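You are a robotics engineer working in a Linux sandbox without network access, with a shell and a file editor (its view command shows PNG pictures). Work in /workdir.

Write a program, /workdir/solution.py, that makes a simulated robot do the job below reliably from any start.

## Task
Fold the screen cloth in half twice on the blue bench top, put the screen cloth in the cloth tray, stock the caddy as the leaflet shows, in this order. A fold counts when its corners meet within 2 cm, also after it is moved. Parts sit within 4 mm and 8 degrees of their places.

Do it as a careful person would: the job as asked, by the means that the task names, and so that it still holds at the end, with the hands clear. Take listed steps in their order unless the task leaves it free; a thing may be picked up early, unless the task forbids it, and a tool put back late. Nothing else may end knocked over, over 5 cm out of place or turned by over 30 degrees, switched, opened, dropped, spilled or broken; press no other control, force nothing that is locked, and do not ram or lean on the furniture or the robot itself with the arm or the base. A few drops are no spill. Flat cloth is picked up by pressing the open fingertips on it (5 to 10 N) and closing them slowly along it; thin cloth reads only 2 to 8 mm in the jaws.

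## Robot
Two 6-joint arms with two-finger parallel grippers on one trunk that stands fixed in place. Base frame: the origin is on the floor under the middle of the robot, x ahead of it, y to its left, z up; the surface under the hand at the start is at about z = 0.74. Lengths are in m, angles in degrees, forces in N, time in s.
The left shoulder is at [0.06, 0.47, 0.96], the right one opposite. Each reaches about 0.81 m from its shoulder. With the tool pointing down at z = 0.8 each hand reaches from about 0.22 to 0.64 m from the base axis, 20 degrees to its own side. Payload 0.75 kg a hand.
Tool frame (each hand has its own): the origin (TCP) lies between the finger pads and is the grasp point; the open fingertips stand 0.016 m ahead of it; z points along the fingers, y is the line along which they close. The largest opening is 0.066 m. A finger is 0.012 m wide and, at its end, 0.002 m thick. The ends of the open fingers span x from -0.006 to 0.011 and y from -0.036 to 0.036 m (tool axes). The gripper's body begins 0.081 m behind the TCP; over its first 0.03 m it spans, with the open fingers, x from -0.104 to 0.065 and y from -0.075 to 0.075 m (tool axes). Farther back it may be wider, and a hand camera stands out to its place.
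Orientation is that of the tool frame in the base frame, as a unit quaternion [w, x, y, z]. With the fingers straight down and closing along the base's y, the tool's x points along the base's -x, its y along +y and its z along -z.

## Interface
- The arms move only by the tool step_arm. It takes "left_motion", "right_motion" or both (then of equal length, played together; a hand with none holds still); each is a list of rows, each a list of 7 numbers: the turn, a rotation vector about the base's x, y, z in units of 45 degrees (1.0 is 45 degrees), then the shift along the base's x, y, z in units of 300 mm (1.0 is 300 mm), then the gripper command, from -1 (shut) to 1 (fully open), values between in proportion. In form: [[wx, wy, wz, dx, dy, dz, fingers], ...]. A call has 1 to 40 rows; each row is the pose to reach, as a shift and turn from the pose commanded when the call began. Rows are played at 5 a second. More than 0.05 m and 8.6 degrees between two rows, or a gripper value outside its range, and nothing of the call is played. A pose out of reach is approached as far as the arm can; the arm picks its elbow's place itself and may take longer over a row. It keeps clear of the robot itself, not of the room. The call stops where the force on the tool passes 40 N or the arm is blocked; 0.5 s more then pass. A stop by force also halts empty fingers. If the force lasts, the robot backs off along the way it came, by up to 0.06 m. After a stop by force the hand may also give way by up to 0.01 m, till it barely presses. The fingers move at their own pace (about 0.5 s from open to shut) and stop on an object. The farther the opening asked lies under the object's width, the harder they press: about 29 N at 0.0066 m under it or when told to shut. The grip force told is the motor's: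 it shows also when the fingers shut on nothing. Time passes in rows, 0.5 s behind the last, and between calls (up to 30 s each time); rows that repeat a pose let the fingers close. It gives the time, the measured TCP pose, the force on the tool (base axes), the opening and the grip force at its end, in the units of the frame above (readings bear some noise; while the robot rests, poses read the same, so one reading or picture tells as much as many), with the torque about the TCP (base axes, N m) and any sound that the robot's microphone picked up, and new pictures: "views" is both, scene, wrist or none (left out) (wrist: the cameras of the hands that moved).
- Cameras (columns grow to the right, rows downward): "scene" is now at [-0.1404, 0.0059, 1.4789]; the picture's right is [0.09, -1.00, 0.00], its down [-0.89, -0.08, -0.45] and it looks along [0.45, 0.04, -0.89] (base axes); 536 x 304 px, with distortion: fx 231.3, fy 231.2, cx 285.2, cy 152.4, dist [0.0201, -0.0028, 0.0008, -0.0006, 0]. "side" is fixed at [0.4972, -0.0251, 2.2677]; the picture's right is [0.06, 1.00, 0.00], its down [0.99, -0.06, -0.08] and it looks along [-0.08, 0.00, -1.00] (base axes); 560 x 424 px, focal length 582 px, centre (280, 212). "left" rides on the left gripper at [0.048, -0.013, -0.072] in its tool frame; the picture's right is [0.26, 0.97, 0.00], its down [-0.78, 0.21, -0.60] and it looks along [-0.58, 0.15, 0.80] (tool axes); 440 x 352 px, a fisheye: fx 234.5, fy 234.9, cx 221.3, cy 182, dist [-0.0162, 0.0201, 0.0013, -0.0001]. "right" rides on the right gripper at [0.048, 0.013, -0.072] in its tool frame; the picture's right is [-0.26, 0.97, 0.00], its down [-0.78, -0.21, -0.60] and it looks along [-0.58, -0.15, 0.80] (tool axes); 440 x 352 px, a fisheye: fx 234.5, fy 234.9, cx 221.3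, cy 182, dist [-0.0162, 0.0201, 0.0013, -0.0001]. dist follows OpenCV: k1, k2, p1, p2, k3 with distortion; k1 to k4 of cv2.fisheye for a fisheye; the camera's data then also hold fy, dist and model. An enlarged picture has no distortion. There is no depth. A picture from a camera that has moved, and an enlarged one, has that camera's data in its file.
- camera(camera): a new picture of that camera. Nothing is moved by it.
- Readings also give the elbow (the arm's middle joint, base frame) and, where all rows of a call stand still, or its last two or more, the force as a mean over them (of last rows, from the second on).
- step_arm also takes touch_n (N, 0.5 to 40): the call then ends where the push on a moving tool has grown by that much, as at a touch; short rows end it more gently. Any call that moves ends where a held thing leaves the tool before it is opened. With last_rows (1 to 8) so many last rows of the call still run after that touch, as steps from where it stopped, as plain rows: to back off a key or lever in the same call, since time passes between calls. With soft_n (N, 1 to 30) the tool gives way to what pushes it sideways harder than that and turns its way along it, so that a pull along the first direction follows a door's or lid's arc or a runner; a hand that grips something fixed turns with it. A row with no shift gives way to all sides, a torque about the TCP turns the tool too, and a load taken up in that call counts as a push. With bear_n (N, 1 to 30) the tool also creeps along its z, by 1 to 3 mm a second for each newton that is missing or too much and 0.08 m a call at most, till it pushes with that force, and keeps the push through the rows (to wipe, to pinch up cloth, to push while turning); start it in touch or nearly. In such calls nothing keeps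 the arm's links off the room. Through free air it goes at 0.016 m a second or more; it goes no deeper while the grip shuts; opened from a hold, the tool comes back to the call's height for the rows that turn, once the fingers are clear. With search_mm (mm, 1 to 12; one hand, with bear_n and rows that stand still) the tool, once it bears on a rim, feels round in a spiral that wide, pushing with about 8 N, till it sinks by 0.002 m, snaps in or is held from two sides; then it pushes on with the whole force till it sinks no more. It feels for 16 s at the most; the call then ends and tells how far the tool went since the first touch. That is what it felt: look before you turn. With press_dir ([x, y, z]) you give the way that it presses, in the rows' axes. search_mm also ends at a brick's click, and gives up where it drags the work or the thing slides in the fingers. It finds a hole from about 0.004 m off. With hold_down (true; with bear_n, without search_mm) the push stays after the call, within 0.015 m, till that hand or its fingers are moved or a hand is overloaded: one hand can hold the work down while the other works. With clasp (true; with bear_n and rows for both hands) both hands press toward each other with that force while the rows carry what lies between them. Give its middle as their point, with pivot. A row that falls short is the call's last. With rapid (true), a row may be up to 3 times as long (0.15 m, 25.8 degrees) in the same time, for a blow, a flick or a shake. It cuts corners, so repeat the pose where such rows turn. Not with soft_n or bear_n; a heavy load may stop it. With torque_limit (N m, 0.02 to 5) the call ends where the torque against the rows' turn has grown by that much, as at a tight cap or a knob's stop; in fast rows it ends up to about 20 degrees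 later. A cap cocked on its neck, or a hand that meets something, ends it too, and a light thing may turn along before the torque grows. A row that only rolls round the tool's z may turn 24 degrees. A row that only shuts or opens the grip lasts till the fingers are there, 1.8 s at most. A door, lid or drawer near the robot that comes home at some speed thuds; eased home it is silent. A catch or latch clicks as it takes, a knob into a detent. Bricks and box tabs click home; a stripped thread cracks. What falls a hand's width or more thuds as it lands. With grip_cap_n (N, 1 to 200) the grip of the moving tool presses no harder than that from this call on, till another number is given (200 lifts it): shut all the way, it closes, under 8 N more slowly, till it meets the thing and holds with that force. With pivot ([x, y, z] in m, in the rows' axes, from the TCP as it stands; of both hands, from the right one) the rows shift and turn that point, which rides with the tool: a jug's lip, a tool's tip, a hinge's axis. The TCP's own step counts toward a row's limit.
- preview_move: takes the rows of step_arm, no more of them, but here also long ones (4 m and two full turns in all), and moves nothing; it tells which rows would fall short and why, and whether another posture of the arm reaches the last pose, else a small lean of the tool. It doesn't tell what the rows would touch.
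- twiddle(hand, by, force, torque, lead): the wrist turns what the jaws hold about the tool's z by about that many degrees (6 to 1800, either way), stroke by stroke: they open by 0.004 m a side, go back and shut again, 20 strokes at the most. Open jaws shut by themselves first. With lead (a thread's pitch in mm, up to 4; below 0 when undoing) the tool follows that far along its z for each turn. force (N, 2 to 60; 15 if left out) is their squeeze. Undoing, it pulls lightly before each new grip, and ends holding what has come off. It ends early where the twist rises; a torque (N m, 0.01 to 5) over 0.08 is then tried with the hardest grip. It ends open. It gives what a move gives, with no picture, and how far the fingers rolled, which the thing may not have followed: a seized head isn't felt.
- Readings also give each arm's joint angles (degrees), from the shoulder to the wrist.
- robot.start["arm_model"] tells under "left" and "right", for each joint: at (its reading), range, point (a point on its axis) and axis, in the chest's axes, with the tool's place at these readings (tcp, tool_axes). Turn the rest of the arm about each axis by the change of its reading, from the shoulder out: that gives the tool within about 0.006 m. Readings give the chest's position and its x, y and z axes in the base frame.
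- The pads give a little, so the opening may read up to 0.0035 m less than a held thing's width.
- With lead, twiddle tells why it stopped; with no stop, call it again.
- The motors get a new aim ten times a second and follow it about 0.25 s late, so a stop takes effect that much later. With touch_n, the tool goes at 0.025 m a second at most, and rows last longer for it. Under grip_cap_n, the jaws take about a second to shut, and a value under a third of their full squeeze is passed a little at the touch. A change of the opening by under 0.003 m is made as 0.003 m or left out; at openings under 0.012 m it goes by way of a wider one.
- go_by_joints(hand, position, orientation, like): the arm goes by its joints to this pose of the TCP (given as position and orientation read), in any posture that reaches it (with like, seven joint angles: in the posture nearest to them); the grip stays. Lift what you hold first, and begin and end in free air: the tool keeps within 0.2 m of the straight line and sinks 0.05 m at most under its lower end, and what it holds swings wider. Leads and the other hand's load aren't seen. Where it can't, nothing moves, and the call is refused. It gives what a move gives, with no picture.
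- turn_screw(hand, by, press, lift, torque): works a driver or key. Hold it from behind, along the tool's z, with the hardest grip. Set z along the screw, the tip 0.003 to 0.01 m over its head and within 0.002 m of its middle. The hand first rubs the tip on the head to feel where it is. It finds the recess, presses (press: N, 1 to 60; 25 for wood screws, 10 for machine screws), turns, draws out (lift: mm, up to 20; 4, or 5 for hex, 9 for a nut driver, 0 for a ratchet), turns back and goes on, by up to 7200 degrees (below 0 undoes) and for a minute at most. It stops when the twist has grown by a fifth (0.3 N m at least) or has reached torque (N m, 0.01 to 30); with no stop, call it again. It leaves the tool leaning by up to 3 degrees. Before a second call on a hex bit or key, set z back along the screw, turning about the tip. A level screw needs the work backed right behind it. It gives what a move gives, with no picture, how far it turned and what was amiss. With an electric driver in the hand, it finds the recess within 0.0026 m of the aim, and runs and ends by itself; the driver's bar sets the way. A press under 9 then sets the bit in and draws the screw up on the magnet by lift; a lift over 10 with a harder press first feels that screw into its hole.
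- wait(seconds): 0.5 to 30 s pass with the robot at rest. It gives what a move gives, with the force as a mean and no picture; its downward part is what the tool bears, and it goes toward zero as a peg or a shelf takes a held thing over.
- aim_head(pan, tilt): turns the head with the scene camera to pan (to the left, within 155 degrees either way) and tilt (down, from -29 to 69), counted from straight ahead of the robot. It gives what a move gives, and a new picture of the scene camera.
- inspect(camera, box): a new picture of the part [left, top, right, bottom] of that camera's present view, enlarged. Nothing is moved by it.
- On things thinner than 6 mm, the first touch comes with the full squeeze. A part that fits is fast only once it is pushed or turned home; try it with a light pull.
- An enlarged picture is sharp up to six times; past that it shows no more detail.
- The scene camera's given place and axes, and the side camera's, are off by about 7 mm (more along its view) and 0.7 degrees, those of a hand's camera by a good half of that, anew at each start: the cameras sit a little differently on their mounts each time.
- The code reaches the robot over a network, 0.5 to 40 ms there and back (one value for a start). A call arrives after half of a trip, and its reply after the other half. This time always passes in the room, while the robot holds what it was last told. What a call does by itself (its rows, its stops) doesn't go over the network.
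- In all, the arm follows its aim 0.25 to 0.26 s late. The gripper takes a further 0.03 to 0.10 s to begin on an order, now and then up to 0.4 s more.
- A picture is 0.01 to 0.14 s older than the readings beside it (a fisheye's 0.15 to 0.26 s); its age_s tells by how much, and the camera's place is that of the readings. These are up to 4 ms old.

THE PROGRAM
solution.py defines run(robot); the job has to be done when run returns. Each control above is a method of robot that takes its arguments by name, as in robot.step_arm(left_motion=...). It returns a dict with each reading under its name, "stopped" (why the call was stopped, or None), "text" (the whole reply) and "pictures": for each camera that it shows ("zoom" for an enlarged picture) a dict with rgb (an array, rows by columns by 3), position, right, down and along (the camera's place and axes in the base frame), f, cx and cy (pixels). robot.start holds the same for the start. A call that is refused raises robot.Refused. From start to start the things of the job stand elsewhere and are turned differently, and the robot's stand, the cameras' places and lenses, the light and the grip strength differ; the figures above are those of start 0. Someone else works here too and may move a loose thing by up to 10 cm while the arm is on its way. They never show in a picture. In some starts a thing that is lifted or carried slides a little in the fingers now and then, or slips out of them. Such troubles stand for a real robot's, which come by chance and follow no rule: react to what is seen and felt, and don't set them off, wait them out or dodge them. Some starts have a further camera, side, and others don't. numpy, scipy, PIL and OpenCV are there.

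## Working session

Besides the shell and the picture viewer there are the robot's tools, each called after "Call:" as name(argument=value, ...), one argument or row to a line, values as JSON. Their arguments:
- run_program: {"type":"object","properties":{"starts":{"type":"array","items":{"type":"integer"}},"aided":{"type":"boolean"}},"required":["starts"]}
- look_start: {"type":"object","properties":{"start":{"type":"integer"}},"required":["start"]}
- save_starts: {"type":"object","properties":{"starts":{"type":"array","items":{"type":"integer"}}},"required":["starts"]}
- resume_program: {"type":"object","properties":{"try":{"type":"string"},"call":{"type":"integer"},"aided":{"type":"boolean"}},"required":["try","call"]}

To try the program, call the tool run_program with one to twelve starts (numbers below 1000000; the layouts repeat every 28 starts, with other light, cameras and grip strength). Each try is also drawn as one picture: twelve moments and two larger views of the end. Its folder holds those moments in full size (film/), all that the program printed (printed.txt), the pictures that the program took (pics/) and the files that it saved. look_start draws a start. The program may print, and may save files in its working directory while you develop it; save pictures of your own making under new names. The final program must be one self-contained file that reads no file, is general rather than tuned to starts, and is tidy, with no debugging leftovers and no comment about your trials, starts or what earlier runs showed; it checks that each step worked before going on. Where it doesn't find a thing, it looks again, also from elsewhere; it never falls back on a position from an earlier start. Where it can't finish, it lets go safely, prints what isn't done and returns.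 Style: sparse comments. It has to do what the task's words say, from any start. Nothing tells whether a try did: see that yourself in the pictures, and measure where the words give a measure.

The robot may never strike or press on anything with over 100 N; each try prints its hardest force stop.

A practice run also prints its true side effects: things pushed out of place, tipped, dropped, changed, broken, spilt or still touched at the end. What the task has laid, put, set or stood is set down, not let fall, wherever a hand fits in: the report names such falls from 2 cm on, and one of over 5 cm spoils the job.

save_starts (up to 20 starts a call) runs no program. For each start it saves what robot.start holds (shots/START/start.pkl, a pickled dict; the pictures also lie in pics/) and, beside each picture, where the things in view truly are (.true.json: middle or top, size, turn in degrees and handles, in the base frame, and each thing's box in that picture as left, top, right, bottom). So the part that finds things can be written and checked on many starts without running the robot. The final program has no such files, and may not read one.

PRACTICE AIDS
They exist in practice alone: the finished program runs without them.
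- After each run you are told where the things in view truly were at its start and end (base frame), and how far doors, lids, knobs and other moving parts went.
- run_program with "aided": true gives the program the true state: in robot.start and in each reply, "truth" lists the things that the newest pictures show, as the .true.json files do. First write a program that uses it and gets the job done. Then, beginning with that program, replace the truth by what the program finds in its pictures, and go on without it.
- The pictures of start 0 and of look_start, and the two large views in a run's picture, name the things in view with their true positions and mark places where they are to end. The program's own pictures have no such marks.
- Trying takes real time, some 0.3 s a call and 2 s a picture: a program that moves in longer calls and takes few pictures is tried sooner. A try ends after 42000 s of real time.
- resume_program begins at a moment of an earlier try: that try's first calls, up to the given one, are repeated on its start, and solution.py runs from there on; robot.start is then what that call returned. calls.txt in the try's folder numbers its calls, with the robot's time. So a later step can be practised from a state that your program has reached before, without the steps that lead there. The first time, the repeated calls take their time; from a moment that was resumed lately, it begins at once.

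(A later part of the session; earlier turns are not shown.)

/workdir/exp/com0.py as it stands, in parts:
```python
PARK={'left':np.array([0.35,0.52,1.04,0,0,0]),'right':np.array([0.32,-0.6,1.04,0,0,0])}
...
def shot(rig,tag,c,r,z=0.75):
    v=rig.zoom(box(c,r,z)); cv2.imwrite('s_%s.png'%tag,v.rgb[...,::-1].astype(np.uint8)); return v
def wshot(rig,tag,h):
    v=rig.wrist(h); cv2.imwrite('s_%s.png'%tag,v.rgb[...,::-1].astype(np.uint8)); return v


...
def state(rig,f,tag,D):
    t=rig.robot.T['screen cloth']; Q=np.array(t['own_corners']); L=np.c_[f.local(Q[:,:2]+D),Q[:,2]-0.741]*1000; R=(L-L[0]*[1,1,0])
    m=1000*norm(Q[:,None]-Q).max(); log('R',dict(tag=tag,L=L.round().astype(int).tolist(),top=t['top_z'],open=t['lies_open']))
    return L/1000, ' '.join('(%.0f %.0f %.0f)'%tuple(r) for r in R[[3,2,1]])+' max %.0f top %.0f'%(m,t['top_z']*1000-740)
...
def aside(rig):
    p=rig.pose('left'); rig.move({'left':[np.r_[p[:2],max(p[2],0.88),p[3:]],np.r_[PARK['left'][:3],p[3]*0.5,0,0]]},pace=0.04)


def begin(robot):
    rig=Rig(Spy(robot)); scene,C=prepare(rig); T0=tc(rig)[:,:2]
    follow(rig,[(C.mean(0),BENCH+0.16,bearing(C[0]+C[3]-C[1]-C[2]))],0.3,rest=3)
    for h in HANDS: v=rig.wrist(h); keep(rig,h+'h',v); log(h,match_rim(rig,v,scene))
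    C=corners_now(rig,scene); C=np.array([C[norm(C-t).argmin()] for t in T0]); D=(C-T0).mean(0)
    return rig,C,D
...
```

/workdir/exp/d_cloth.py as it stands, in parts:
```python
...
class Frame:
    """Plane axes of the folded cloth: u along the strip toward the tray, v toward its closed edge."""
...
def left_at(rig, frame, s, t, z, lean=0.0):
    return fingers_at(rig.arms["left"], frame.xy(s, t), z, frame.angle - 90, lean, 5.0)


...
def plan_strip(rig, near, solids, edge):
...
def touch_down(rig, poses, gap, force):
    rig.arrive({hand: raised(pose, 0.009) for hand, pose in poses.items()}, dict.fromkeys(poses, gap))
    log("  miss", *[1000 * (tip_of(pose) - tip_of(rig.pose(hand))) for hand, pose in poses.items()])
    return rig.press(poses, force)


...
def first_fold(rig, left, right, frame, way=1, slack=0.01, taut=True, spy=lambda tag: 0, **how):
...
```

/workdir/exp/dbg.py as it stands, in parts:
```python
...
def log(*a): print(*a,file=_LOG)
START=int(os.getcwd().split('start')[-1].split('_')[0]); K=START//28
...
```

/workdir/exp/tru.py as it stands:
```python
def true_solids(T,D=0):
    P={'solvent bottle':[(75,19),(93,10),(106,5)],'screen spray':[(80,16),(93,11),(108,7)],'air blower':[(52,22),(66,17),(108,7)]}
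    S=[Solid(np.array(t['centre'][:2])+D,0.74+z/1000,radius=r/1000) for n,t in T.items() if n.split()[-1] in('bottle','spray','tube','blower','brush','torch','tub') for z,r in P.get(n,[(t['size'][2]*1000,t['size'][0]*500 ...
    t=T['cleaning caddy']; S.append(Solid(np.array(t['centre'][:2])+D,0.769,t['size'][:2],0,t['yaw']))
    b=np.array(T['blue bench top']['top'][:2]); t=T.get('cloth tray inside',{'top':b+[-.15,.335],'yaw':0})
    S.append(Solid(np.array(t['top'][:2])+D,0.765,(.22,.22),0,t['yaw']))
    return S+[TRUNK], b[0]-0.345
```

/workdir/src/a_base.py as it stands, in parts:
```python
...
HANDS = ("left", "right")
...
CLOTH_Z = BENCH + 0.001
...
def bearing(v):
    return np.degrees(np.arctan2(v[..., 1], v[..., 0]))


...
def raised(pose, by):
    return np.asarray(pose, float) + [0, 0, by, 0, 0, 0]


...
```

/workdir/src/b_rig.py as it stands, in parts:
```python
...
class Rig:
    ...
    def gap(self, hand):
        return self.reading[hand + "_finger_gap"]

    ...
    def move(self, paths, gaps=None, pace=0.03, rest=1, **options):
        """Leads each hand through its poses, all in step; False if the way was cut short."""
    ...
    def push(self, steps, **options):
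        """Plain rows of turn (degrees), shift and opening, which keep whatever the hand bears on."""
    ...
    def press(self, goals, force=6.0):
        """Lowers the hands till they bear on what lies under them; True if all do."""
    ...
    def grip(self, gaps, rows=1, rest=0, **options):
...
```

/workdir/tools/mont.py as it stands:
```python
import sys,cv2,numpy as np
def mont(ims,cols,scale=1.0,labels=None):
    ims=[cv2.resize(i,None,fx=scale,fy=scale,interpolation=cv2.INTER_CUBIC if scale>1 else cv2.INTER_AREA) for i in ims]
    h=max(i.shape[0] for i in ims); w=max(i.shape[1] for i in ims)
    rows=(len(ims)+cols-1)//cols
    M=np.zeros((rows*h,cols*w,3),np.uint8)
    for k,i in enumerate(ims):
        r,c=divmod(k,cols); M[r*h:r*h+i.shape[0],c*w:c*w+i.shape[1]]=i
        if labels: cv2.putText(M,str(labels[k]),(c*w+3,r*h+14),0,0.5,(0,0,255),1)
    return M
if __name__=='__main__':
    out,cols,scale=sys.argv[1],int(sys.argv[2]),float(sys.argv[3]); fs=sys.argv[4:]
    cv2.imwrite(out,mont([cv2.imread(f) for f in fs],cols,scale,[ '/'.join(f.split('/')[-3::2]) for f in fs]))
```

```bash
cd /workdir && cat exp/dbg.py exp/tru.py exp/com0.py exp/e23.py exp/e26.py; cat tools/ru.sh tools/mk.sh
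```

```text
import os,time,pickle
np.set_printoptions(precision=4,suppress=True,linewidth=200)
_LOG=open('log.txt','w',buffering=1)
def log(*a): print(*a,file=_LOG)
START=int(os.getcwd().split('start')[-1].split('_')[0]); K=START//28
class Spy:
    def __init__(s,rb): s.rb=rb; s.start=rb.start; s.Refused=rb.Refused; s.T={t['name']:t for t in rb.start.get('truth',[])}; s.T0=dict(s.T); s.n=0
    def __getattr__(s,n):
        def f(**k):
            r=getattr(s.rb,n)(**k); s.n+=1
            for t in r.get('truth',[]) or []: s.T[t['name']]=t
            if r.get('stopped'): log('STOP call',s.n,r['stopped'])
            elif n=='step_arm' and any(w in r['text'] for w in('short','reach','could not','limit')): log('SHORT call',s.n,[l[max(0,max(l.find(w) for w in('short','reach','limit'))-100):][:200] for l in r['text'].split('\n') if any(w in l for w in('short','reach','could not','limit'))][0][-200:])
            return r
        return f
def st(rig,tag,*hs):
    for h in hs or HANDS: log(tag,'#',rig.robot.n,h,rig.pose(h).round(3),'gap',rig.gap(h),'F',rig.reading[h+'_force'],rig.reading[h+'_grip_force'])
def tc(rig): return np.array(rig.robot.T['screen cloth']['own_corners'])

_push=Rig.push
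def _p(self,steps,**k):
    r=_push(self,steps,**k)
    for h,p in steps.items():
        if np.size(p)==7: log('  step',h,'%.1f got %.1f roll %.1f'%(p[5]*1000,(self.pose(h)[2]-0.74)*1000,self.pose(h)[5]),self.reading[h+'_force'])
    return r
Rig.push=_p
def true_solids(T,D=0):
    P={'solvent bottle':[(75,19),(93,10),(106,5)],'screen spray':[(80,16),(93,11),(108,7)],'air blower':[(52,22),(66,17),(108,7)]}
    S=[Solid(np.array(t['centre'][:2])+D,0.74+z/1000,radius=r/1000) for n,t in T.items() if n.split()[-1] in('bottle','spray','tube','blower','brush','torch','tub') for z,r in P.get(n,[(t['size'][2]*1000,t['size'][0]*500)])]
    t=T['cleaning caddy']; S.append(Solid(np.array(t['centre'][:2])+D,0.769,t['size'][:2],0,t['yaw']))
    b=np.array(T['blue bench top']['top'][:2]); t=T.get('cloth tray inside',{'top':b+[-.15,.335],'yaw':0})
    S.append(Solid(np.array(t['top'][:2])+D,0.765,(.22,.22),0,t['yaw']))
    return S+[TRUNK], b[0]-0.345
PARK={'left':np.array([0.35,0.52,1.04,0,0,0]),'right':np.array([0.32,-0.6,1.04,0,0,0])}
def box(c,r,z=0.74): return at(np.asarray(c)[:2]+np.array([[r,r],[r,-r],[-r,r],[-r,-r]]),z)
def corners_now(rig,scene):
    rig.calibration.place(scene); return quad_corners(*rim_on_bench(scene,*cloth_rim(scene)))
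def tip_pose(xy,z,heading,tilt=0,lean=(0,0)):
    R=turn([*np.radians(lean),0])@axes([0,0,0,heading,tilt,0]); return pose_of(at(xy,z+0.005*abs(np.sin(np.radians(tilt))))-R@[PAD_X,0,TIP],R)
def prepare(rig):
    rig.move(PARK,{h:FULL_GAP for h in HANDS},pace=0.04); rig.aim_head(0,50)
    c=np.array(rig.robot.T0['screen cloth']['centre'][:2]); scene=rig.zoom(box(c,0.19)); keep(rig,'a',scene)
    for h,s in(('right',-1),('left',1)):
        a=rig.arms[h]; V=[]
        for i,(dx,dy,z,tw,tilt,roll) in enumerate(((-0.01,0.19,0.92,-10,0,0),(-0.12,0.16,0.99,-25,10,8),(-0.13,0.1,0.91,30,0,-8),(-0.19,-0.04,0.96,-15,12,0))):
            xy=np.array([max(0.27,c[0]+dx),c[1]+s*dy]); d=xy-a.shoulder[:2]; xy=a.shoulder[:2]+unit(d)*min(norm(d),0.55)
            rig.move({h:np.array([*xy,z,bearing(c-xy)+s*tw,tilt,s*roll])},rest=3,pace=0.04); V.append(rig.wrist(h)); keep(rig,h+str(i),V[-1])
        rig.calibration.add_tips(V[-1],*find_tips(V))
        log(h,[match_rim(rig,v,scene) for v in V]); rig.move({h:[raised(rig.pose(h),0.06),PARK[h]]},pace=0.04)
    C=corners_now(rig,scene); T=tc(rig)[:,:2]
    log('corner err',np.array([C[norm(C-t).argmin()]-t for t in T]).ravel()*1000)
    return scene,np.array([C[norm(C-t).argmin()] for t in T])
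def shot(rig,tag,c,r,z=0.75):
    v=rig.zoom(box(c,r,z)); cv2.imwrite('s_%s.png'%tag,v.rgb[...,::-1].astype(np.uint8)); return v
def wshot(rig,tag,h):
    v=rig.wrist(h); cv2.imwrite('s_%s.png'%tag,v.rgb[...,::-1].astype(np.uint8)); return v


KEEP={}
def state(rig,f,tag,D):
    t=rig.robot.T['screen cloth']; Q=np.array(t['own_corners']); L=np.c_[f.local(Q[:,:2]+D),Q[:,2]-0.741]*1000; R=(L-L[0]*[1,1,0])
    m=1000*norm(Q[:,None]-Q).max(); log('R',dict(tag=tag,L=L.round().astype(int).tolist(),top=t['top_z'],open=t['lies_open']))
    return L/1000, ' '.join('(%.0f %.0f %.0f)'%tuple(r) for r in R[[3,2,1]])+' max %.0f top %.0f'%(m,t['top_z']*1000-740)
def keep(rig,tag,v,**k):
    cv2.imwrite('s_%s.png'%tag,v.rgb[...,::-1].astype(np.uint8)); d=dict(v.__dict__); d['rgb']=v.rgb.astype(np.uint8)
    KEEP[tag]=dict(view=d,truth=dict(rig.robot.T),**k); pickle.dump(KEEP,open('keep.pkl','wb'))
def aside(rig):
    p=rig.pose('left'); rig.move({'left':[np.r_[p[:2],max(p[2],0.88),p[3:]],np.r_[PARK['left'][:3],p[3]*0.5,0,0]]},pace=0.04)


def begin(robot):
    rig=Rig(Spy(robot)); scene,C=prepare(rig); T0=tc(rig)[:,:2]
    follow(rig,[(C.mean(0),BENCH+0.16,bearing(C[0]+C[3]-C[1]-C[2]))],0.3,rest=3)
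    for h in HANDS: v=rig.wrist(h); keep(rig,h+'h',v); log(h,match_rim(rig,v,scene))
    C=corners_now(rig,scene); C=np.array([C[norm(C-t).argmin()] for t in T0]); D=(C-T0).mean(0)
    return rig,C,D
def close_up(rig,tag,xy,heading,z=0.10,back=0.11,r=0.035,**k):
    rig.move({'left':fingers_at(rig.arms['left'],xy-toward(heading)*back,BENCH+z,heading)},{'left':FULL_GAP},rest=3)
    v=rig.wrist('left'); keep(rig,tag+'w',v,**k); px=v.pixel(box(xy,r,0.745)); half=v.size/2*np.clip((np.ptp(px,axis=0)/v.size).max(),1/6,1)
    m=np.clip((px.min(0)+px.max(0))/2,half,v.size-half); keep(rig,tag+'z',rig.wrist('left',np.r_[m-half,m+half]),**k)
def done(rig): rig.aim_head(150,-25)
def run(robot):
    rng=np.random.default_rng(START+23); ch=lambda *a:a[rng.integers(len(a))]
    rig,C,D=begin(robot); S,edge=true_solids(rig.robot.T,D); F=Frame(C.mean(0),bearing(C[0]+C[3]-C[1]-C[2]))
    f,m=plan_strip(rig,C.mean(0),S,edge); g=first_fold(rig,(C[0]+C[3])/2-F.v*0.003,(C[1]+C[2])/2-F.v*0.003,f,gap=0.04,force=8)
    rig.move({h:[rig.pose(h)+[0,0.1*s,0.05,0,0,0],PARK[h]] for h,s in zip(HANDS,(1,-1))},pace=0.04)
    def look(tag,r=0.17,s=0):
        keep(rig,tag,rig.zoom(box(f.xy(s),r)),D=D,f=(f.origin,f.angle)); return state(rig,f,tag,D)
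    def near(tag,L,dh,**k): close_up(rig,tag,f.xy(*L[:2]),f.angle-90+dh,D=D,f=(f.origin,f.angle),**k)
    L,_=look('c'); o=lambda L:'%s %s'%(((L[3]-L[0])[:2]*1000).round(),((L[2]-L[1])[:2]*1000).round()); log('T f1',o(L))
    if not g or np.abs(np.r_[L[3]-L[0],L[2]-L[1]]).max()>0.02: return done(rig)
    near('c0',L[0],0,z=0.09,back=0.02); near('c1',L[1],0,z=0.13,back=0.03)
    if ch(0,1):
        by=0.007-(L[3,0]-L[0,0]); draw_top(rig,f,max(L[0,0],L[3,0]),L[0,1]+0.035,np.clip(by+0.003,0.006,0.016)); aside(rig); L,_=look('k0'); log('T skew %.0f'%(by*1000),o(L))
    end=min(L[1,0],L[2,0]); inset=ch(0.05,0.07); far=ch(0.006,0.012,0.018); held=take_end(rig,f,end,L[[1,2],1].mean()+inset,-1); g0=rig.gap('left')
    tgt=(L[0]+L[3])/2; g=turn_over(rig,f,held,(tgt[0]-(held[0]-end)+far,tgt[1]+held[1]-L[[1,2],1].mean())); aside(rig)
    L,txt=look('g',0.11,0.075); log('T f2',inset,far,g0,g,txt); near('g0',L[0],0,z=0.09,back=0.02); near('g1',L[0],-45,z=0.09,back=0.04)
    if np.ptp(L[:,:2],axis=0).max()>0.06: return done(rig)
    if L[1,0]<L[0,0]-0.012:
        by=L[0,0]-L[1,0]-0.004; draw_top(rig,f,L[:,0].max(),L[1,1]+0.025,np.clip(by,0.008,0.02),gap=0.064); aside(rig); L,txt=look('h',0.11,0.075); log('T tight %.0f'%(by*1000),txt)
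    tray=S[-2]; inset=ch(0.05,0.07); lead=ch(0.0,0.005); held=take_end(rig,f,L[:,0].max(),L[:,1].mean()+inset,1,roll=4,ramp=4,lead=lead,force=5,off=0.006); g0=rig.gap('left')
    goal=Frame(tray.centre+[0.075-inset,0.08-(L[:,0].max()-held[0])],90); g=carry_over(rig,f,held,goal); f=Frame(tray.centre,90)
    rig.move({'left':PARK['left']+[0,0.15,0,0,0,0]}); L,txt=look('j',0.13); log('T tray',inset,lead,g0,g,txt); near('j0',L[0],0,z=0.1,back=0.02); done(rig)
def run(robot):
    rng=np.random.default_rng(START+26); ch=lambda *a:a[rng.integers(len(a))]
    rig,C,D=begin(robot); S,edge=true_solids(rig.robot.T,D); F=Frame(C.mean(0),bearing(C[0]+C[3]-C[1]-C[2]))
    f,m=plan_strip(rig,C.mean(0),S,edge); g=first_fold(rig,(C[0]+C[3])/2-F.v*0.003,(C[1]+C[2])/2-F.v*0.003,f,gap=0.04,force=8)
    rig.move({h:[rig.pose(h)+[0,0.1*s,0.05,0,0,0],PARK[h]] for h,s in zip(HANDS,(1,-1))},pace=0.04)
    def look(tag,r=0.17,s=0,I=[0,1,2,3],z=0.75):
        keep(rig,tag,rig.zoom(box(f.xy(s),r,z)),D=D,f=(f.origin,f.angle),I=I,pose=rig.pose('left')); t=rig.robot.T['screen cloth']; Q=tc(rig)[I]; L=np.c_[f.local(Q[:,:2]+D),Q[:,2]-0.741]; R=(L-L[0]*[1,1,0])*1000
        return L,' '.join('(%.0f %.0f %.0f)'%tuple(r) for r in R[1:])+' max %.0f top %.0f len %.0f'%(1000*norm(Q[:,None]-Q).max(),t['top_z']*1000-740,1000*(L[:,0].mean()-f.local(t['centre'][:2]+D)[0]))
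    mm=lambda a:' '.join('(%s)'%' '.join('%.0f'%(1000*v) for v in r) for r in a)
    L,_=look('c'); o=lambda L:mm([(L[3]-L[0])[:2],(L[2]-L[1])[:2]]); log('T f1',o(L))
    if not g or np.abs(np.r_[L[3]-L[0],L[2]-L[1]]).max()>0.02: return
    for n in range(3):
        roll,force=ch(2,3.5),ch(4,7); end=L[[0,3],0].max(); t0=L[[0,3],1].mean(); held=take_end(rig,f,end,t0+0.072,1,roll=roll,force=force); log('T take',roll,force,rig.gap('left'))
        if 0.0027<rig.gap('left'): break
        rig.push({'left':[0,0,0,0,0,-0.008,0]}); unroll(rig,f.u,0.064); aside(rig); L,_=look('c'); log('T again',o(L))
    tray=S[-2]; goal=Frame([f.origin[0]+0.01,tray.centre[1]-0.18],90); hang_strip(rig,f,held,goal); f=goal; I=[2,1,0,3]
    for n in range(3):
        L,_=look('hang%d'%n,0.15,-0.03,I,0.87); log('T hang',rig.gap('left'),mm(L)); over,lead=ch(-0.01,0.01),ch(0.01,0.03)
        lay_half(rig,f,0.262,over,lead); L,txt=look('half%d'%n,0.13,-0.07,I); log('T  half',over,lead,mm(L))
        s=L[:2,0].mean()-0.038; t=L[:2,1].mean()+0.07; here=f.local(tip_of(rig.pose('left'))); low=ch(0.010,0.02)
        rig.move({'left':[left_at(rig,f,s+ds,t+(here[1]-t)*k,BENCH+z) for ds,z,k in((-0.075,0.095,0.5),(-0.035,0.07,0),(-0.012,0.04,0),(0,low,0))]},pace=0.012,rest=2)
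        L,txt=look('held%d'%n,0.11,-0.075,I); log('T  held',low,txt)
        if n<2: hang_strip(rig,f,(s,t),f)
    op=ch(0.035,0.064); unroll(rig,f.u,op); aside(rig)
    L,txt=look('g',0.11,-0.075,I); log('T f2',op,txt)
    if np.ptp(L[:,:2],axis=0).max()>0.03: return
    held=take_end(rig,f,L[:,0].max(),L[:,1].mean()+0.072,1,roll=5,ramp=4,lead=0.006,force=6,off=0.005); g0=rig.gap('left')
    goal=Frame(tray.centre+[0,0.08-(L[:,0].max()-held[0])],90); g=carry_over(rig,f,held,goal); f=Frame(tray.centre,90)
    rig.move({'left':PARK['left']+[0,0.15,0,0,0,0]}); L,txt=look('j',0.13,0,I); log('T tray',g0,g,txt)
#!/bin/sh
for d in /workdir/runs/$1_*; do echo ${d##*start}; grep -E "^($2) " $d/log.txt | sed "s/'//g; s/  */ /g; s/, / /g; s/: /=/g; s/np.float64//g; s/\.\([] ]\)/\1/g" | cut -c1-${3:-170}; done
#!/bin/sh
cd /workdir; cat src/[abc]*_*.py exp/dbg.py "$@" > solution.py; python3 tools/lint.py
```

```bash
cd /workdir && cat > exp/e27.py <<'EOF'
def run(robot):
    rng=np.random.default_rng(START+27); ch=lambda *a:a[rng.integers(len(a))]
    rig,C,D=begin(robot); S,edge=true_solids(rig.robot.T,D); F=Frame(C.mean(0),bearing(C[0]+C[3]-C[1]-C[2]))
    f,m=plan_strip(rig,C.mean(0),S,edge); g=first_fold(rig,(C[0]+C[3])/2-F.v*0.003,(C[1]+C[2])/2-F.v*0.003,f,gap=0.04,force=8)
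    rig.move({h:[rig.pose(h)+[0,0.1*s,0.05,0,0,0],PARK[h]] for h,s in zip(HANDS,(1,-1))},pace=0.04)
    def look(tag):
        shot(rig,tag,f.origin,0.17); return state(rig,f,tag,D)[0]
    mm=lambda a:' '.join('(%s)'%' '.join('%.0f'%(1000*v) for v in r) for r in a)
    L=look('c'); o=lambda L:mm([(L[3]-L[0])[:2],(L[2]-L[1])[:2]]); log('T f1',o(L))
    if not g or np.abs(np.r_[L[3]-L[0],L[2]-L[1]]).max()>0.025: return
    for n in range(9):
        s=(0.09,0.0,-0.07)[n%3]; gap=ch(.04,.052,.064); force=ch(3,8,15,23); rows=ch(2,8,24); inset=ch(.010,.02,.035); cap=200 if force>10 else 20
        t=np.interp(s,[-.15,.15],[L[[1,2],1].max(),L[[0,3],1].max()])+inset
        pose=left_at(rig,f,s,t,CLOTH_Z+0.002); rig.move({'left':raised(pose,0.06)},{'left':gap}); ok=touch_down(rig,{'left':pose},gap,force); fz=rig.reading['left_force'][2]
        for r in (rows,1,1):
            if not rig.grip({'left':0.0},rows=r,rest=2,grip_cap_n=cap)['stopped']: break
        g0=rig.gap('left'); z0=rig.pose('left')[2]
        rig.push({'left':[[0,0,0,0,0,z,0] for z in (0.008,0.016,0.024,0.032,0.032)]},grip_cap_n=20); g1=rig.gap('left')
        log('T p gap %.0f F %d (%.0f) rows %d in %.0f s %.0f: %.1f %.1f'%(gap*1000,force,fz,rows,inset*1000,s*1000,g0*1000,g1*1000))
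        if n<3: wshot(rig,'w%d'%n,'left')
        rig.move({'left':raised(pose,0.005)},pace=0.01); rig.press({'left':pose},2); rig.grip({'left':gap},rows=6,rest=1,grip_cap_n=200)
        rig.move({'left':raised(pose,0.05)})
        if n%3==2:
            aside(rig); L=look('k%d'%n); log('T now',o(L))
            if np.abs(np.r_[L[3]-L[0],L[2]-L[1]]).max()>0.035: return
EOF
tools/mk.sh exp/d_cloth.py exp/tru.py exp/com0.py exp/e27.py
```

```text
(no output)
```

Call:
run_program(
  starts=[29,31,37,38,43,45,47,54],
  aided=true,
)

```text
start 29: the program ran to its end; ended at 270 s after 196 calls; force stops 0; side effects: none; picture: runs/034_start29/film.png
truly, at the start (base frame, m): screen cloth middle [0.454, 0.068, 0.741], its own corners [[0.282, 0.191, 0.741], [0.33, -0.103, 0.741], [0.624, -0.05, 0.742], [0.576, 0.234, 0.741]], 100% lying open; blue bench top top [0.585, 0.025, 0.74], turned -90.0 degrees; cloth tray inside top [0.435, 0.36, 0.744], turned -90.0 degrees; cleaning caddy middle [0.59, -0.249, 0.754], turned -90.0 degrees; solvent bottle middle [0.393, -0.485, 0.793], turned -72.0 degrees; screen spray middle [0.276, -0.143, 0.794], turned -8.0 degrees; finger cot tube middle [0.443, -0.179, 0.775], turned 6.0 degrees; air blower middle [0.414, -0.249, 0.794], turned -133.0 degrees; swab tube middle [0.472, -0.348, 0.783], turned 159.0 degrees; lens brush middle [0.32, -0.318, 0.78], turned 58.0 degrees; inspection torch middle [0.305, -0.407, 0.782], turned 4.0 degrees; sticker tub middle [0.323, -0.252, 0.769], turned -159.0 degrees; cloth tray middle [0.435, 0.36, 0.752], turned -90.0 degrees; leaflet middle [0.777, -0.223, 0.873], turned -90.0 degrees
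truly, at the end (base frame, m): screen cloth middle [0.408, 0.051, 0.745], its own corners [[0.497, 0.163, 0.741], [0.442, -0.087, 0.741], [0.491, -0.055, 0.742], [0.512, 0.143, 0.741]], 48% lying open; blue bench top top [0.585, 0.025, 0.74], turned -90.0 degrees; cloth tray inside top [0.435, 0.36, 0.744], turned -90.0 degrees; cleaning caddy middle [0.59, -0.249, 0.754], turned -90.0 degrees; solvent bottle middle [0.393, -0.485, 0.793], turned -72.0 degrees; screen spray middle [0.276, -0.143, 0.794], turned -8.0 degrees; finger cot tube middle [0.443, -0.179, 0.775], turned 6.0 degrees; air blower middle [0.414, -0.249, 0.794], turned -133.0 degrees; swab tube middle [0.472, -0.348, 0.783], turned 159.0 degrees; lens brush middle [0.32, -0.318, 0.78], turned 58.0 degrees; inspection torch middle [0.305, -0.407, 0.782], turned 4.0 degrees; sticker tub middle [0.323, -0.252, 0.769], turned -159.0 degrees; cloth tray middle [0.435, 0.36, 0.752], turned -90.0 degrees

start 31: the program ran to its end; ended at 197 s after 110 calls; force stops 0; side effects: none; picture: runs/034_start31/film.png
truly, at the start (base frame, m): screen cloth middle [0.457, 0.018, 0.741], its own corners [[0.303, 0.163, 0.741], [0.311, -0.135, 0.741], [0.61, -0.122, 0.742], [0.6, 0.167, 0.741]], 100% lying open; blue bench top top [0.585, -0.025, 0.74], turned -90.0 degrees; cloth tray inside top [0.435, 0.31, 0.744], turned -90.0 degrees; cleaning caddy middle [0.546, -0.325, 0.754], turned -91.0 degrees; solvent bottle middle [0.39, -0.497, 0.793], turned -140.0 degrees; screen spray middle [0.364, -0.224, 0.794], turned -172.0 degrees; finger cot tube middle [0.261, -0.328, 0.775], turned -76.0 degrees; air blower middle [0.297, -0.207, 0.794], turned 120.0 degrees; swab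 tube middle [0.43, -0.283, 0.783], turned -7.0 degrees; lens brush middle [0.446, -0.42, 0.78], turned -14.0 degrees; inspection torch middle [0.323, -0.293, 0.782], turned -31.0 degrees; sticker tub middle [0.348, -0.408, 0.769], turned 25.0 degrees; cloth tray middle [0.435, 0.31, 0.752], turned -90.0 degrees
truly, at the end (base frame, m): screen cloth middle [0.369, 0.02, 0.746], its own corners [[0.472, 0.12, 0.741], [0.368, -0.124, 0.741], [0.43, -0.096, 0.741], [0.482, 0.119, 0.741]], 45% lying open; blue bench top top [0.585, -0.025, 0.74], turned -90.0 degrees; cloth tray inside top [0.435, 0.31, 0.744], turned -90.0 degrees; cleaning caddy middle [0.546, -0.325, 0.754], turned -91.0 degrees; solvent bottle middle [0.39, -0.497, 0.793], turned -140.0 degrees; screen spray middle [0.364, -0.224, 0.794], turned -172.0 degrees; finger cot tube middle [0.261, -0.328, 0.775], turned -76.0 degrees; air blower middle [0.297, -0.207, 0.794], turned 120.0 degrees; swab tube middle [0.43, -0.283, 0.783], turned -7.0 degrees; lens brush middle [0.446, -0.42, 0.78], turned -14.0 degrees; inspection torch middle [0.323, -0.293, 0.782], turned -31.0 degrees; sticker tub middle [0.348, -0.408, 0.769], turned 25.0 degrees; cloth tray middle [0.435, 0.31, 0.752], turned -90.0 degrees

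start 37: the program ran to its end; ended at 284 s after 192 calls; force stops 1, the hardest at 40 N; side effects: none; picture: runs/034_start37/film.png
truly, at the start (base frame, m): screen cloth middle [0.484, 0.059, 0.741], its own corners [[0.342, 0.216, 0.741], [0.327, -0.082, 0.741], [0.625, -0.092, 0.742], [0.638, 0.196, 0.741]], 100% lying open; blue bench top top [0.585, 0.025, 0.74], turned -90.0 degrees; cloth tray inside top [0.435, 0.36, 0.744], turned -90.0 degrees; cleaning caddy middle [0.507, -0.409, 0.754], turned -89.0 degrees; solvent bottle middle [0.352, -0.357, 0.793], turned -1.0 degrees; screen spray middle [0.339, -0.222, 0.794], turned 50.0 degrees; finger cot tube middle [0.291, -0.343, 0.775], turned -10.0 degrees; air blower middle [0.602, -0.226, 0.794], turned 103.0 degrees; swab tube middle [0.274, -0.485, 0.783], turned -42.0 degrees; lens brush middle [0.284, -0.113, 0.78], turned 97.0 degrees; inspection torch middle [0.351, -0.512, 0.782], turned 6.0 degrees; sticker tub middle [0.36, -0.142, 0.769], turned -89.0 degrees; leaflet middle [0.771, -0.227, 0.873], turned -97.0 degrees
truly, at the end (base frame, m): screen cloth middle [0.42, 0.065, 0.744], its own corners [[0.501, 0.178, 0.741], [0.453, -0.08, 0.741], [0.495, -0.059, 0.741], [0.525, 0.168, 0.741]], 51% lying open; blue bench top top [0.585, 0.025, 0.74], turned -90.0 degrees; cloth tray inside top [0.435, 0.36, 0.744], turned -90.0 degrees; cleaning caddy middle [0.507, -0.409, 0.754], turned -89.0 degrees; solvent bottle middle [0.352, -0.357, 0.793], turned -1.0 degrees; screen spray middle [0.339, -0.222, 0.794], turned 50.0 degrees; finger cot tube middle [0.291, -0.343, 0.775], turned -10.0 degrees; air blower middle [0.602, -0.226, 0.794], turned 103.0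 degrees; swab tube middle [0.274, -0.485, 0.783], turned -42.0 degrees; lens brush middle [0.284, -0.113, 0.78], turned 97.0 degrees; inspection torch middle [0.351, -0.512, 0.782], turned 6.0 degrees; sticker tub middle [0.36, -0.142, 0.769], turned -89.0 degrees; cloth tray middle [0.435, 0.36, 0.752], turned -90.0 degrees; red lead middle [0.392, -0.915, 0.742]

start 38: the program ran to its end; ended at 181 s after 108 calls; force stops 0; side effects: none; picture: runs/034_start38/film.png
truly, at the start (base frame, m): screen cloth middle [0.427, 0.119, 0.741], its own corners [[0.254, 0.241, 0.741], [0.304, -0.053, 0.741], [0.598, 0.002, 0.742], [0.547, 0.286, 0.741]], 100% lying open; blue bench top top [0.585, 0.075, 0.74], turned -90.0 degrees; cloth tray inside top [0.435, 0.41, 0.744], turned -90.0 degrees; cleaning caddy middle [0.546, -0.3, 0.754], turned 111.0 degrees; solvent bottle middle [0.306, -0.212, 0.793], turned 126.0 degrees; screen spray middle [0.442, -0.128, 0.794], turned 157.0 degrees; finger cot tube middle [0.386, -0.201, 0.775], turned 99.0 degrees; air blower middle [0.305, -0.397, 0.794], turned 1.0 degrees; swab tube middle [0.361, -0.3, 0.783], turned -80.0 degrees; lens brush middle [0.324, -0.114, 0.78], turned -101.0 degrees; inspection torch middle [0.319, -0.469, 0.782], turned -78.0 degrees; sticker tub middle [0.269, -0.044, 0.769], turned -130.0 degrees
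truly, at the end (base frame, m): screen cloth middle [0.401, 0.097, 0.744], its own corners [[0.506, 0.202, 0.741], [0.424, -0.038, 0.741], [0.468, -0.019, 0.741], [0.507, 0.205, 0.742]], 46% lying open; blue bench top top [0.585, 0.075, 0.74], turned -90.0 degrees; cloth tray inside top [0.435, 0.41, 0.744], turned -90.0 degrees; cleaning caddy middle [0.546, -0.3, 0.754], turned 111.0 degrees; solvent bottle middle [0.306, -0.212, 0.793], turned 126.0 degrees; screen spray middle [0.442, -0.128, 0.794], turned 157.0 degrees; finger cot tube middle [0.386, -0.201, 0.775], turned 99.0 degrees; air blower middle [0.305, -0.397, 0.794], turned 1.0 degrees; swab tube middle [0.361, -0.3, 0.783], turned -80.0 degrees; lens brush middle [0.324, -0.114, 0.78], turned -101.0 degrees; inspection torch middle [0.319, -0.469, 0.782], turned -78.0 degrees; sticker tub middle [0.269, -0.044, 0.769], turned -130.0 degrees; cloth tray middle [0.435, 0.41, 0.752], turned -90.0 degrees; red lead middle [0.392, -0.865, 0.742]; red power plug middle [0.54, -0.83, 0.745], turned -90.0 degrees

start 43: the program ran to its end; ended at 239 s after 161 calls; force stops 0; side effects: none; picture: runs/034_start43/film.png
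truly, at the start (base frame, m): screen cloth middle [0.467, 0.057, 0.741], its own corners [[0.309, 0.198, 0.741], [0.325, -0.099, 0.741], [0.623, -0.078, 0.742], [0.606, 0.21, 0.741]], 100% lying open; blue bench top top [0.585, 0.025, 0.74], turned -90.0 degrees; cloth tray inside top [0.435, 0.36, 0.744], turned -90.0 degrees; cleaning caddy middle [0.585, -0.282, 0.754], turned -89.0 degrees; solvent bottle middle [0.546, -0.467, 0.793], turned 120.0 degrees; screen spray middle [0.347, -0.14, 0.794], turned -118.0 degrees; finger cot tube middle [0.433, -0.196, 0.775], turned -109.0 degrees; air blower middle [0.339, -0.456, 0.794], turned -77.0 degrees; swab tube middle [0.383, -0.323, 0.783], turned 75.0 degrees; lens brush middle [0.282, -0.281, 0.78], turned -89.0 degrees; inspection torch middle [0.331, -0.317, 0.782], turned 164.0 degrees; sticker tub middle [0.282, -0.205, 0.769], turned 43.0 degrees
truly, at the end (base frame, m): screen cloth middle [0.387, 0.05, 0.744], its own corners [[0.476, 0.163, 0.741], [0.409, -0.095, 0.741], [0.459, -0.076, 0.741], [0.484, 0.157, 0.745]], 50% lying open; blue bench top top [0.585, 0.025, 0.74], turned -90.0 degrees; cloth tray inside top [0.435, 0.36, 0.744], turned -90.0 degrees; cleaning caddy middle [0.585, -0.282, 0.754], turned -89.0 degrees; solvent bottle middle [0.546, -0.467, 0.793], turned 120.0 degrees; screen spray middle [0.347, -0.14, 0.794], turned -118.0 degrees; finger cot tube middle [0.433, -0.196, 0.775], turned -109.0 degrees; air blower middle [0.339, -0.456, 0.794], turned -77.0 degrees; swab tube middle [0.383, -0.323, 0.783], turned 75.0 degrees; lens brush middle [0.282, -0.281, 0.78], turned -89.0 degrees; inspection torch middle [0.331, -0.317, 0.782], turned 164.0 degrees; sticker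 tub middle [0.282, -0.205, 0.769], turned 43.0 degrees; cloth tray middle [0.435, 0.36, 0.752], turned -90.0 degrees; red lead middle [0.392, -0.915, 0.742]

start 45: the program ran to its end; ended at 171 s after 113 calls; force stops 0; side effects: none; picture: runs/034_start45/film.png
truly, at the start (base frame, m): screen cloth middle [0.397, 0.068, 0.741], its own corners [[0.251, 0.221, 0.741], [0.243, -0.077, 0.741], [0.542, -0.08, 0.742], [0.548, 0.209, 0.741]], 100% lying open; blue bench top top [0.535, 0.025, 0.74], turned -90.0 degrees; cloth tray inside top [0.385, 0.36, 0.744], turned -90.0 degrees; cleaning caddy middle [0.518, -0.411, 0.754], turned -89.0 degrees; solvent bottle middle [0.387, -0.519, 0.793], turned 156.0 degrees; screen spray middle [0.293, -0.296, 0.794], turned 68.0 degrees; finger cot tube middle [0.39, -0.396, 0.775], turned -9.0 degrees; air blower middle [0.233, -0.199, 0.794], turned 111.0 degrees; swab tube middle [0.442, -0.143, 0.783], turned 63.0 degrees; lens brush middle [0.293, -0.406, 0.78], turned -78.0 degrees; inspection torch middle [0.352, -0.225, 0.782], turned -46.0 degrees; sticker tub middle [0.233, -0.339, 0.769], turned -1.0 degrees; cloth tray middle [0.385, 0.36, 0.752], turned -90.0 degrees
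truly, at the end (base frame, m): screen cloth middle [0.397, 0.051, 0.744], its own corners [[0.491, 0.169, 0.741], [0.413, -0.102, 0.741], [0.459, -0.081, 0.741], [0.503, 0.145, 0.741]], 50% lying open; blue bench top top [0.535, 0.025, 0.74], turned -90.0 degrees; cloth tray inside top [0.385, 0.36, 0.744], turned -90.0 degrees; cleaning caddy middle [0.518, -0.411, 0.754], turned -89.0 degrees; solvent bottle middle [0.387, -0.519, 0.793], turned 156.0 degrees; screen spray middle [0.293, -0.296, 0.794], turned 68.0 degrees; finger cot tube middle [0.39, -0.396, 0.775], turned -9.0 degrees; air blower middle [0.233, -0.199, 0.794], turned 111.0 degrees; swab tube middle [0.442, -0.143, 0.783], turned 63.0 degrees; lens brush middle [0.293, -0.406, 0.78], turned -78.0 degrees; inspection torch middle [0.352, -0.225, 0.782], turned -46.0 degrees; sticker tub middle [0.233, -0.339, 0.769], turned -1.0 degrees; cloth tray middle [0.385, 0.36, 0.752], turned -90.0 degrees; red lead middle [0.342, -0.915, 0.742]

start 47: the program ran to its end; ended at 197 s after 114 calls; force stops 0; side effects: none; picture: runs/034_start47/film.png
truly, at the start (base frame, m): screen cloth middle [0.407, 0.12, 0.741], its own corners [[0.243, 0.253, 0.741], [0.273, -0.043, 0.741], [0.57, -0.008, 0.742], [0.539, 0.279, 0.741]], 100% lying open; blue bench top top [0.585, 0.075, 0.74], turned -90.0 degrees; cloth tray inside top [0.435, 0.41, 0.744], turned -90.0 degrees; cleaning caddy middle [0.554, -0.308, 0.754], turned -65.0 degrees; solvent bottle middle [0.398, -0.307, 0.793], turned 50.0 degrees; screen spray middle [0.264, -0.337, 0.794], turned -171.0 degrees; finger cot tube middle [0.329, -0.388, 0.775], turned 166.0 degrees; air blower middle [0.293,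 -0.264, 0.794], turned 148.0 degrees; swab tube middle [0.291, -0.1, 0.783], turned -156.0 degrees; lens brush middle [0.447, -0.135, 0.78], turned -152.0 degrees; inspection torch middle [0.368, -0.442, 0.782], turned 43.0 degrees; sticker tub middle [0.385, -0.114, 0.769], turned -142.0 degrees; cloth tray middle [0.435, 0.41, 0.752], turned -90.0 degrees
truly, at the end (base frame, m): screen cloth middle [0.403, 0.108, 0.744], its own corners [[0.501, 0.206, 0.741], [0.427, -0.037, 0.741], [0.471, -0.015, 0.744], [0.5, 0.212, 0.742]], 47% lying open; blue bench top top [0.585, 0.075, 0.74], turned -90.0 degrees; cloth tray inside top [0.435, 0.41, 0.744], turned -90.0 degrees; cleaning caddy middle [0.554, -0.308, 0.754], turned -65.0 degrees; solvent bottle middle [0.398, -0.307, 0.793], turned 50.0 degrees; screen spray middle [0.264, -0.337, 0.794], turned -171.0 degrees; finger cot tube middle [0.329, -0.388, 0.775], turned 166.0 degrees; air blower middle [0.293, -0.264, 0.794], turned 148.0 degrees; swab tube middle [0.291, -0.1, 0.783], turned -156.0 degrees; lens brush middle [0.447, -0.135, 0.78], turned -152.0 degrees; inspection torch middle [0.368, -0.442, 0.782], turned 43.0 degrees; sticker tub middle [0.385, -0.114, 0.769], turned -142.0 degrees; cloth tray middle [0.435, 0.41, 0.752], turned -90.0 degrees; red lead middle [0.392, -0.865, 0.742]; red power plug middle [0.54, -0.83, 0.745], turned -90.0 degrees

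start 54: the program ran to its end; ended at 186 s after 114 calls; force stops 0; side effects: none; picture: runs/034_start54/film.png
truly, at the start (base frame, m): screen cloth middle [0.482, 0.06, 0.741], its own corners [[0.323, 0.198, 0.741], [0.343, -0.098, 0.741], [0.64, -0.073, 0.742], [0.619, 0.214, 0.741]], 100% lying open; blue bench top top [0.635, 0.025, 0.74], turned -90.0 degrees; cloth tray inside top [0.485, 0.36, 0.744], turned -90.0 degrees; cleaning caddy middle [0.604, -0.38, 0.754], turned 75.0 degrees; solvent bottle middle [0.412, -0.305, 0.793], turned 83.0 degrees; screen spray middle [0.472, -0.381, 0.794], turned 127.0 degrees; finger cot tube middle [0.458, -0.194, 0.775], turned 31.0 degrees; air blower middle [0.422, -0.475, 0.794], turned -167.0 degrees; swab tube middle [0.301, -0.421, 0.783], turned -62.0 degrees; lens brush middle [0.645, -0.109, 0.78], turned 153.0 degrees; inspection torch middle [0.476, -0.254, 0.782], turned -149.0 degrees; sticker tub middle [0.372, -0.154, 0.769], turned 71.0 degrees; cloth tray middle [0.485, 0.36, 0.752], turned -90.0 degrees
truly, at the end (base frame, m): screen cloth middle [0.388, 0.049, 0.744], its own corners [[0.492, 0.165, 0.741], [0.398, -0.107, 0.741], [0.446, -0.087, 0.741], [0.5, 0.144, 0.741]], 50% lying open; blue bench top top [0.635, 0.025, 0.74], turned -90.0 degrees; cloth tray inside top [0.485, 0.36, 0.744], turned -90.0 degrees; cleaning caddy middle [0.604, -0.38, 0.754], turned 75.0 degrees; solvent bottle middle [0.412, -0.305, 0.793], turned 83.0 degrees; screen spray middle [0.472, -0.381, 0.794], turned 127.0 degrees; finger cot tube middle [0.458, -0.194, 0.775], turned 31.0 degrees; air blower middle [0.422, -0.475, 0.794], turned -167.0 degrees; swab tube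 middle [0.301, -0.421, 0.783], turned -62.0 degrees; lens brush middle [0.645, -0.109, 0.78], turned 153.0 degrees; inspection torch middle [0.476, -0.254, 0.782], turned -149.0 degrees; sticker tub middle [0.372, -0.154, 0.769], turned 71.0 degrees; cloth tray middle [0.485, 0.36, 0.752], turned -90.0 degrees
```

```bash
cd /workdir && tools/ru.sh 034 'T|STOP'; python3 tools/mont.py v/m.png 3 0.8 runs/034_start29/s_w[012].png runs/034_start29/s_k[258].png runs/034_start37/s_w[012].png
```

```text
29
T f1 (-11 -12) (-8 8)
T p gap 52 F 15 (19) rows 8 in 10 s 90=3.4 2.3
T p gap 64 F 23 (27) rows 8 in 35 s 0=10.3 9.9
T p gap 40 F 15 (19) rows 2 in 10 s -70=4.2 2.3
T now (-2 -7) (27 -16)
T p gap 52 F 15 (19) rows 2 in 20 s 90=4.2 3.8
T p gap 64 F 15 (21) rows 24 in 10 s 0=3.0 3.4
T p gap 40 F 3 (8) rows 2 in 20 s -70=3.4 3.4
T now (-15 -20) (45 -38)
31
T f1 (-6 -10) (-4 -0)
T p gap 52 F 8 (13) rows 8 in 35 s 90=5.5 5.3
T p gap 64 F 3 (8) rows 8 in 10 s 0=5.9 5.9
T p gap 52 F 23 (27) rows 24 in 10 s -70=7.5 6.6
T now (2 -10) (47 -49)
37
T f1 (-5 -9) (-3 -5)
T p gap 52 F 23 (27) rows 24 in 20 s 90=10.3 9.6
T p gap 40 F 3 (7) rows 2 in 10 s 0=2.2 2.2
STOP call 103 stopped in row 1 (left hand)=the force on the tool passed its limit at 40 N (the readings are from after the stop); the commanded pose is now the measured o
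T p gap 52 F 23 (4) rows 24 in 10 s -70=2.1 2.2
T now (3 -16) (24 -26)
T p gap 52 F 23 (27) rows 24 in 20 s 90=9.7 10.0
T p gap 64 F 3 (7) rows 24 in 10 s 0=3.6 3.6
T p gap 52 F 8 (12) rows 8 in 20 s -70=2.2 2.2
T now (-4 -26) (30 -36)
38
T f1 (-9 -5) (-7 1)
T p gap 40 F 3 (11) rows 8 in 20 s 90=2.7 2.5
T p gap 40 F 8 (12) rows 24 in 10 s 0=2.2 2.2
T p gap 64 F 23 (27) rows 8 in 20 s -70=9.0 7.4
T now (3 -0) (32 -36)
43
T f1 (-5 -9) (-2 -3)
T p gap 52 F 8 (14) rows 2 in 35 s 90=2.0 2.0
T p gap 52 F 8 (13) rows 2 in 35 s 0=10.2 10.2
STOP call 91 stopped in row 3 (left hand)=the held thing left the tool; the commanded pose is now the measured one
T p gap 64 F 15 (20) rows 8 in 20 s -70=3.7 3.4
T now (-11 -10) (18 -23)
T p gap 52 F 3 (9) rows 8 in 10 s 90=3.1 3.1
T p gap 40 F 23 (28) rows 2 in 10 s 0=8.5 9.2
T p gap 52 F 3 (9) rows 8 in 20 s -70=3.7 3.7
T now (-4 -9) (31 -43)
45
T f1 (-4 -6) (-2 -7)
STOP call 55 stopped in row 3 (left hand)=the held thing left the tool; the commanded pose is now the measured one
T p gap 64 F 23 (28) rows 8 in 10 s 90=10.4 10.4
T p gap 52 F 3 (8) rows 2 in 10 s 0=2.2 2.2
STOP call 101 stopped in row 2 (left hand)=the held thing left the tool; the commanded pose is now the measured one
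T p gap 52 F 15 (19) rows 8 in 10 s -70=2.2 1.9
T now (-20 -18) (32 -39)
47
T f1 (-3 -10) (-4 -4)
T p gap 40 F 23 (27) rows 8 in 20 s 90=6.5 2.2
T p gap 64 F 15 (19) rows 24 in 35 s 0=3.0 3.0
T p gap 40 F 15 (20) rows 8 in 20 s -70=5.4 2.2
T now (5 3) (34 -36)
54
T f1 (-6 -3) (-3 -4)
T p gap 40 F 8 (13) rows 2 in 10 s 90=2.3 2.3
STOP call 79 stopped in row 2 (left hand)=the held thing left the tool; the commanded pose is now the measured one
T p gap 52 F 23 (28) rows 8 in 20 s 0=2.3 2.0
T p gap 40 F 8 (12) rows 8 in 20 s -70=2.0 2.0
T now (-18 -13) (32 -41)
```

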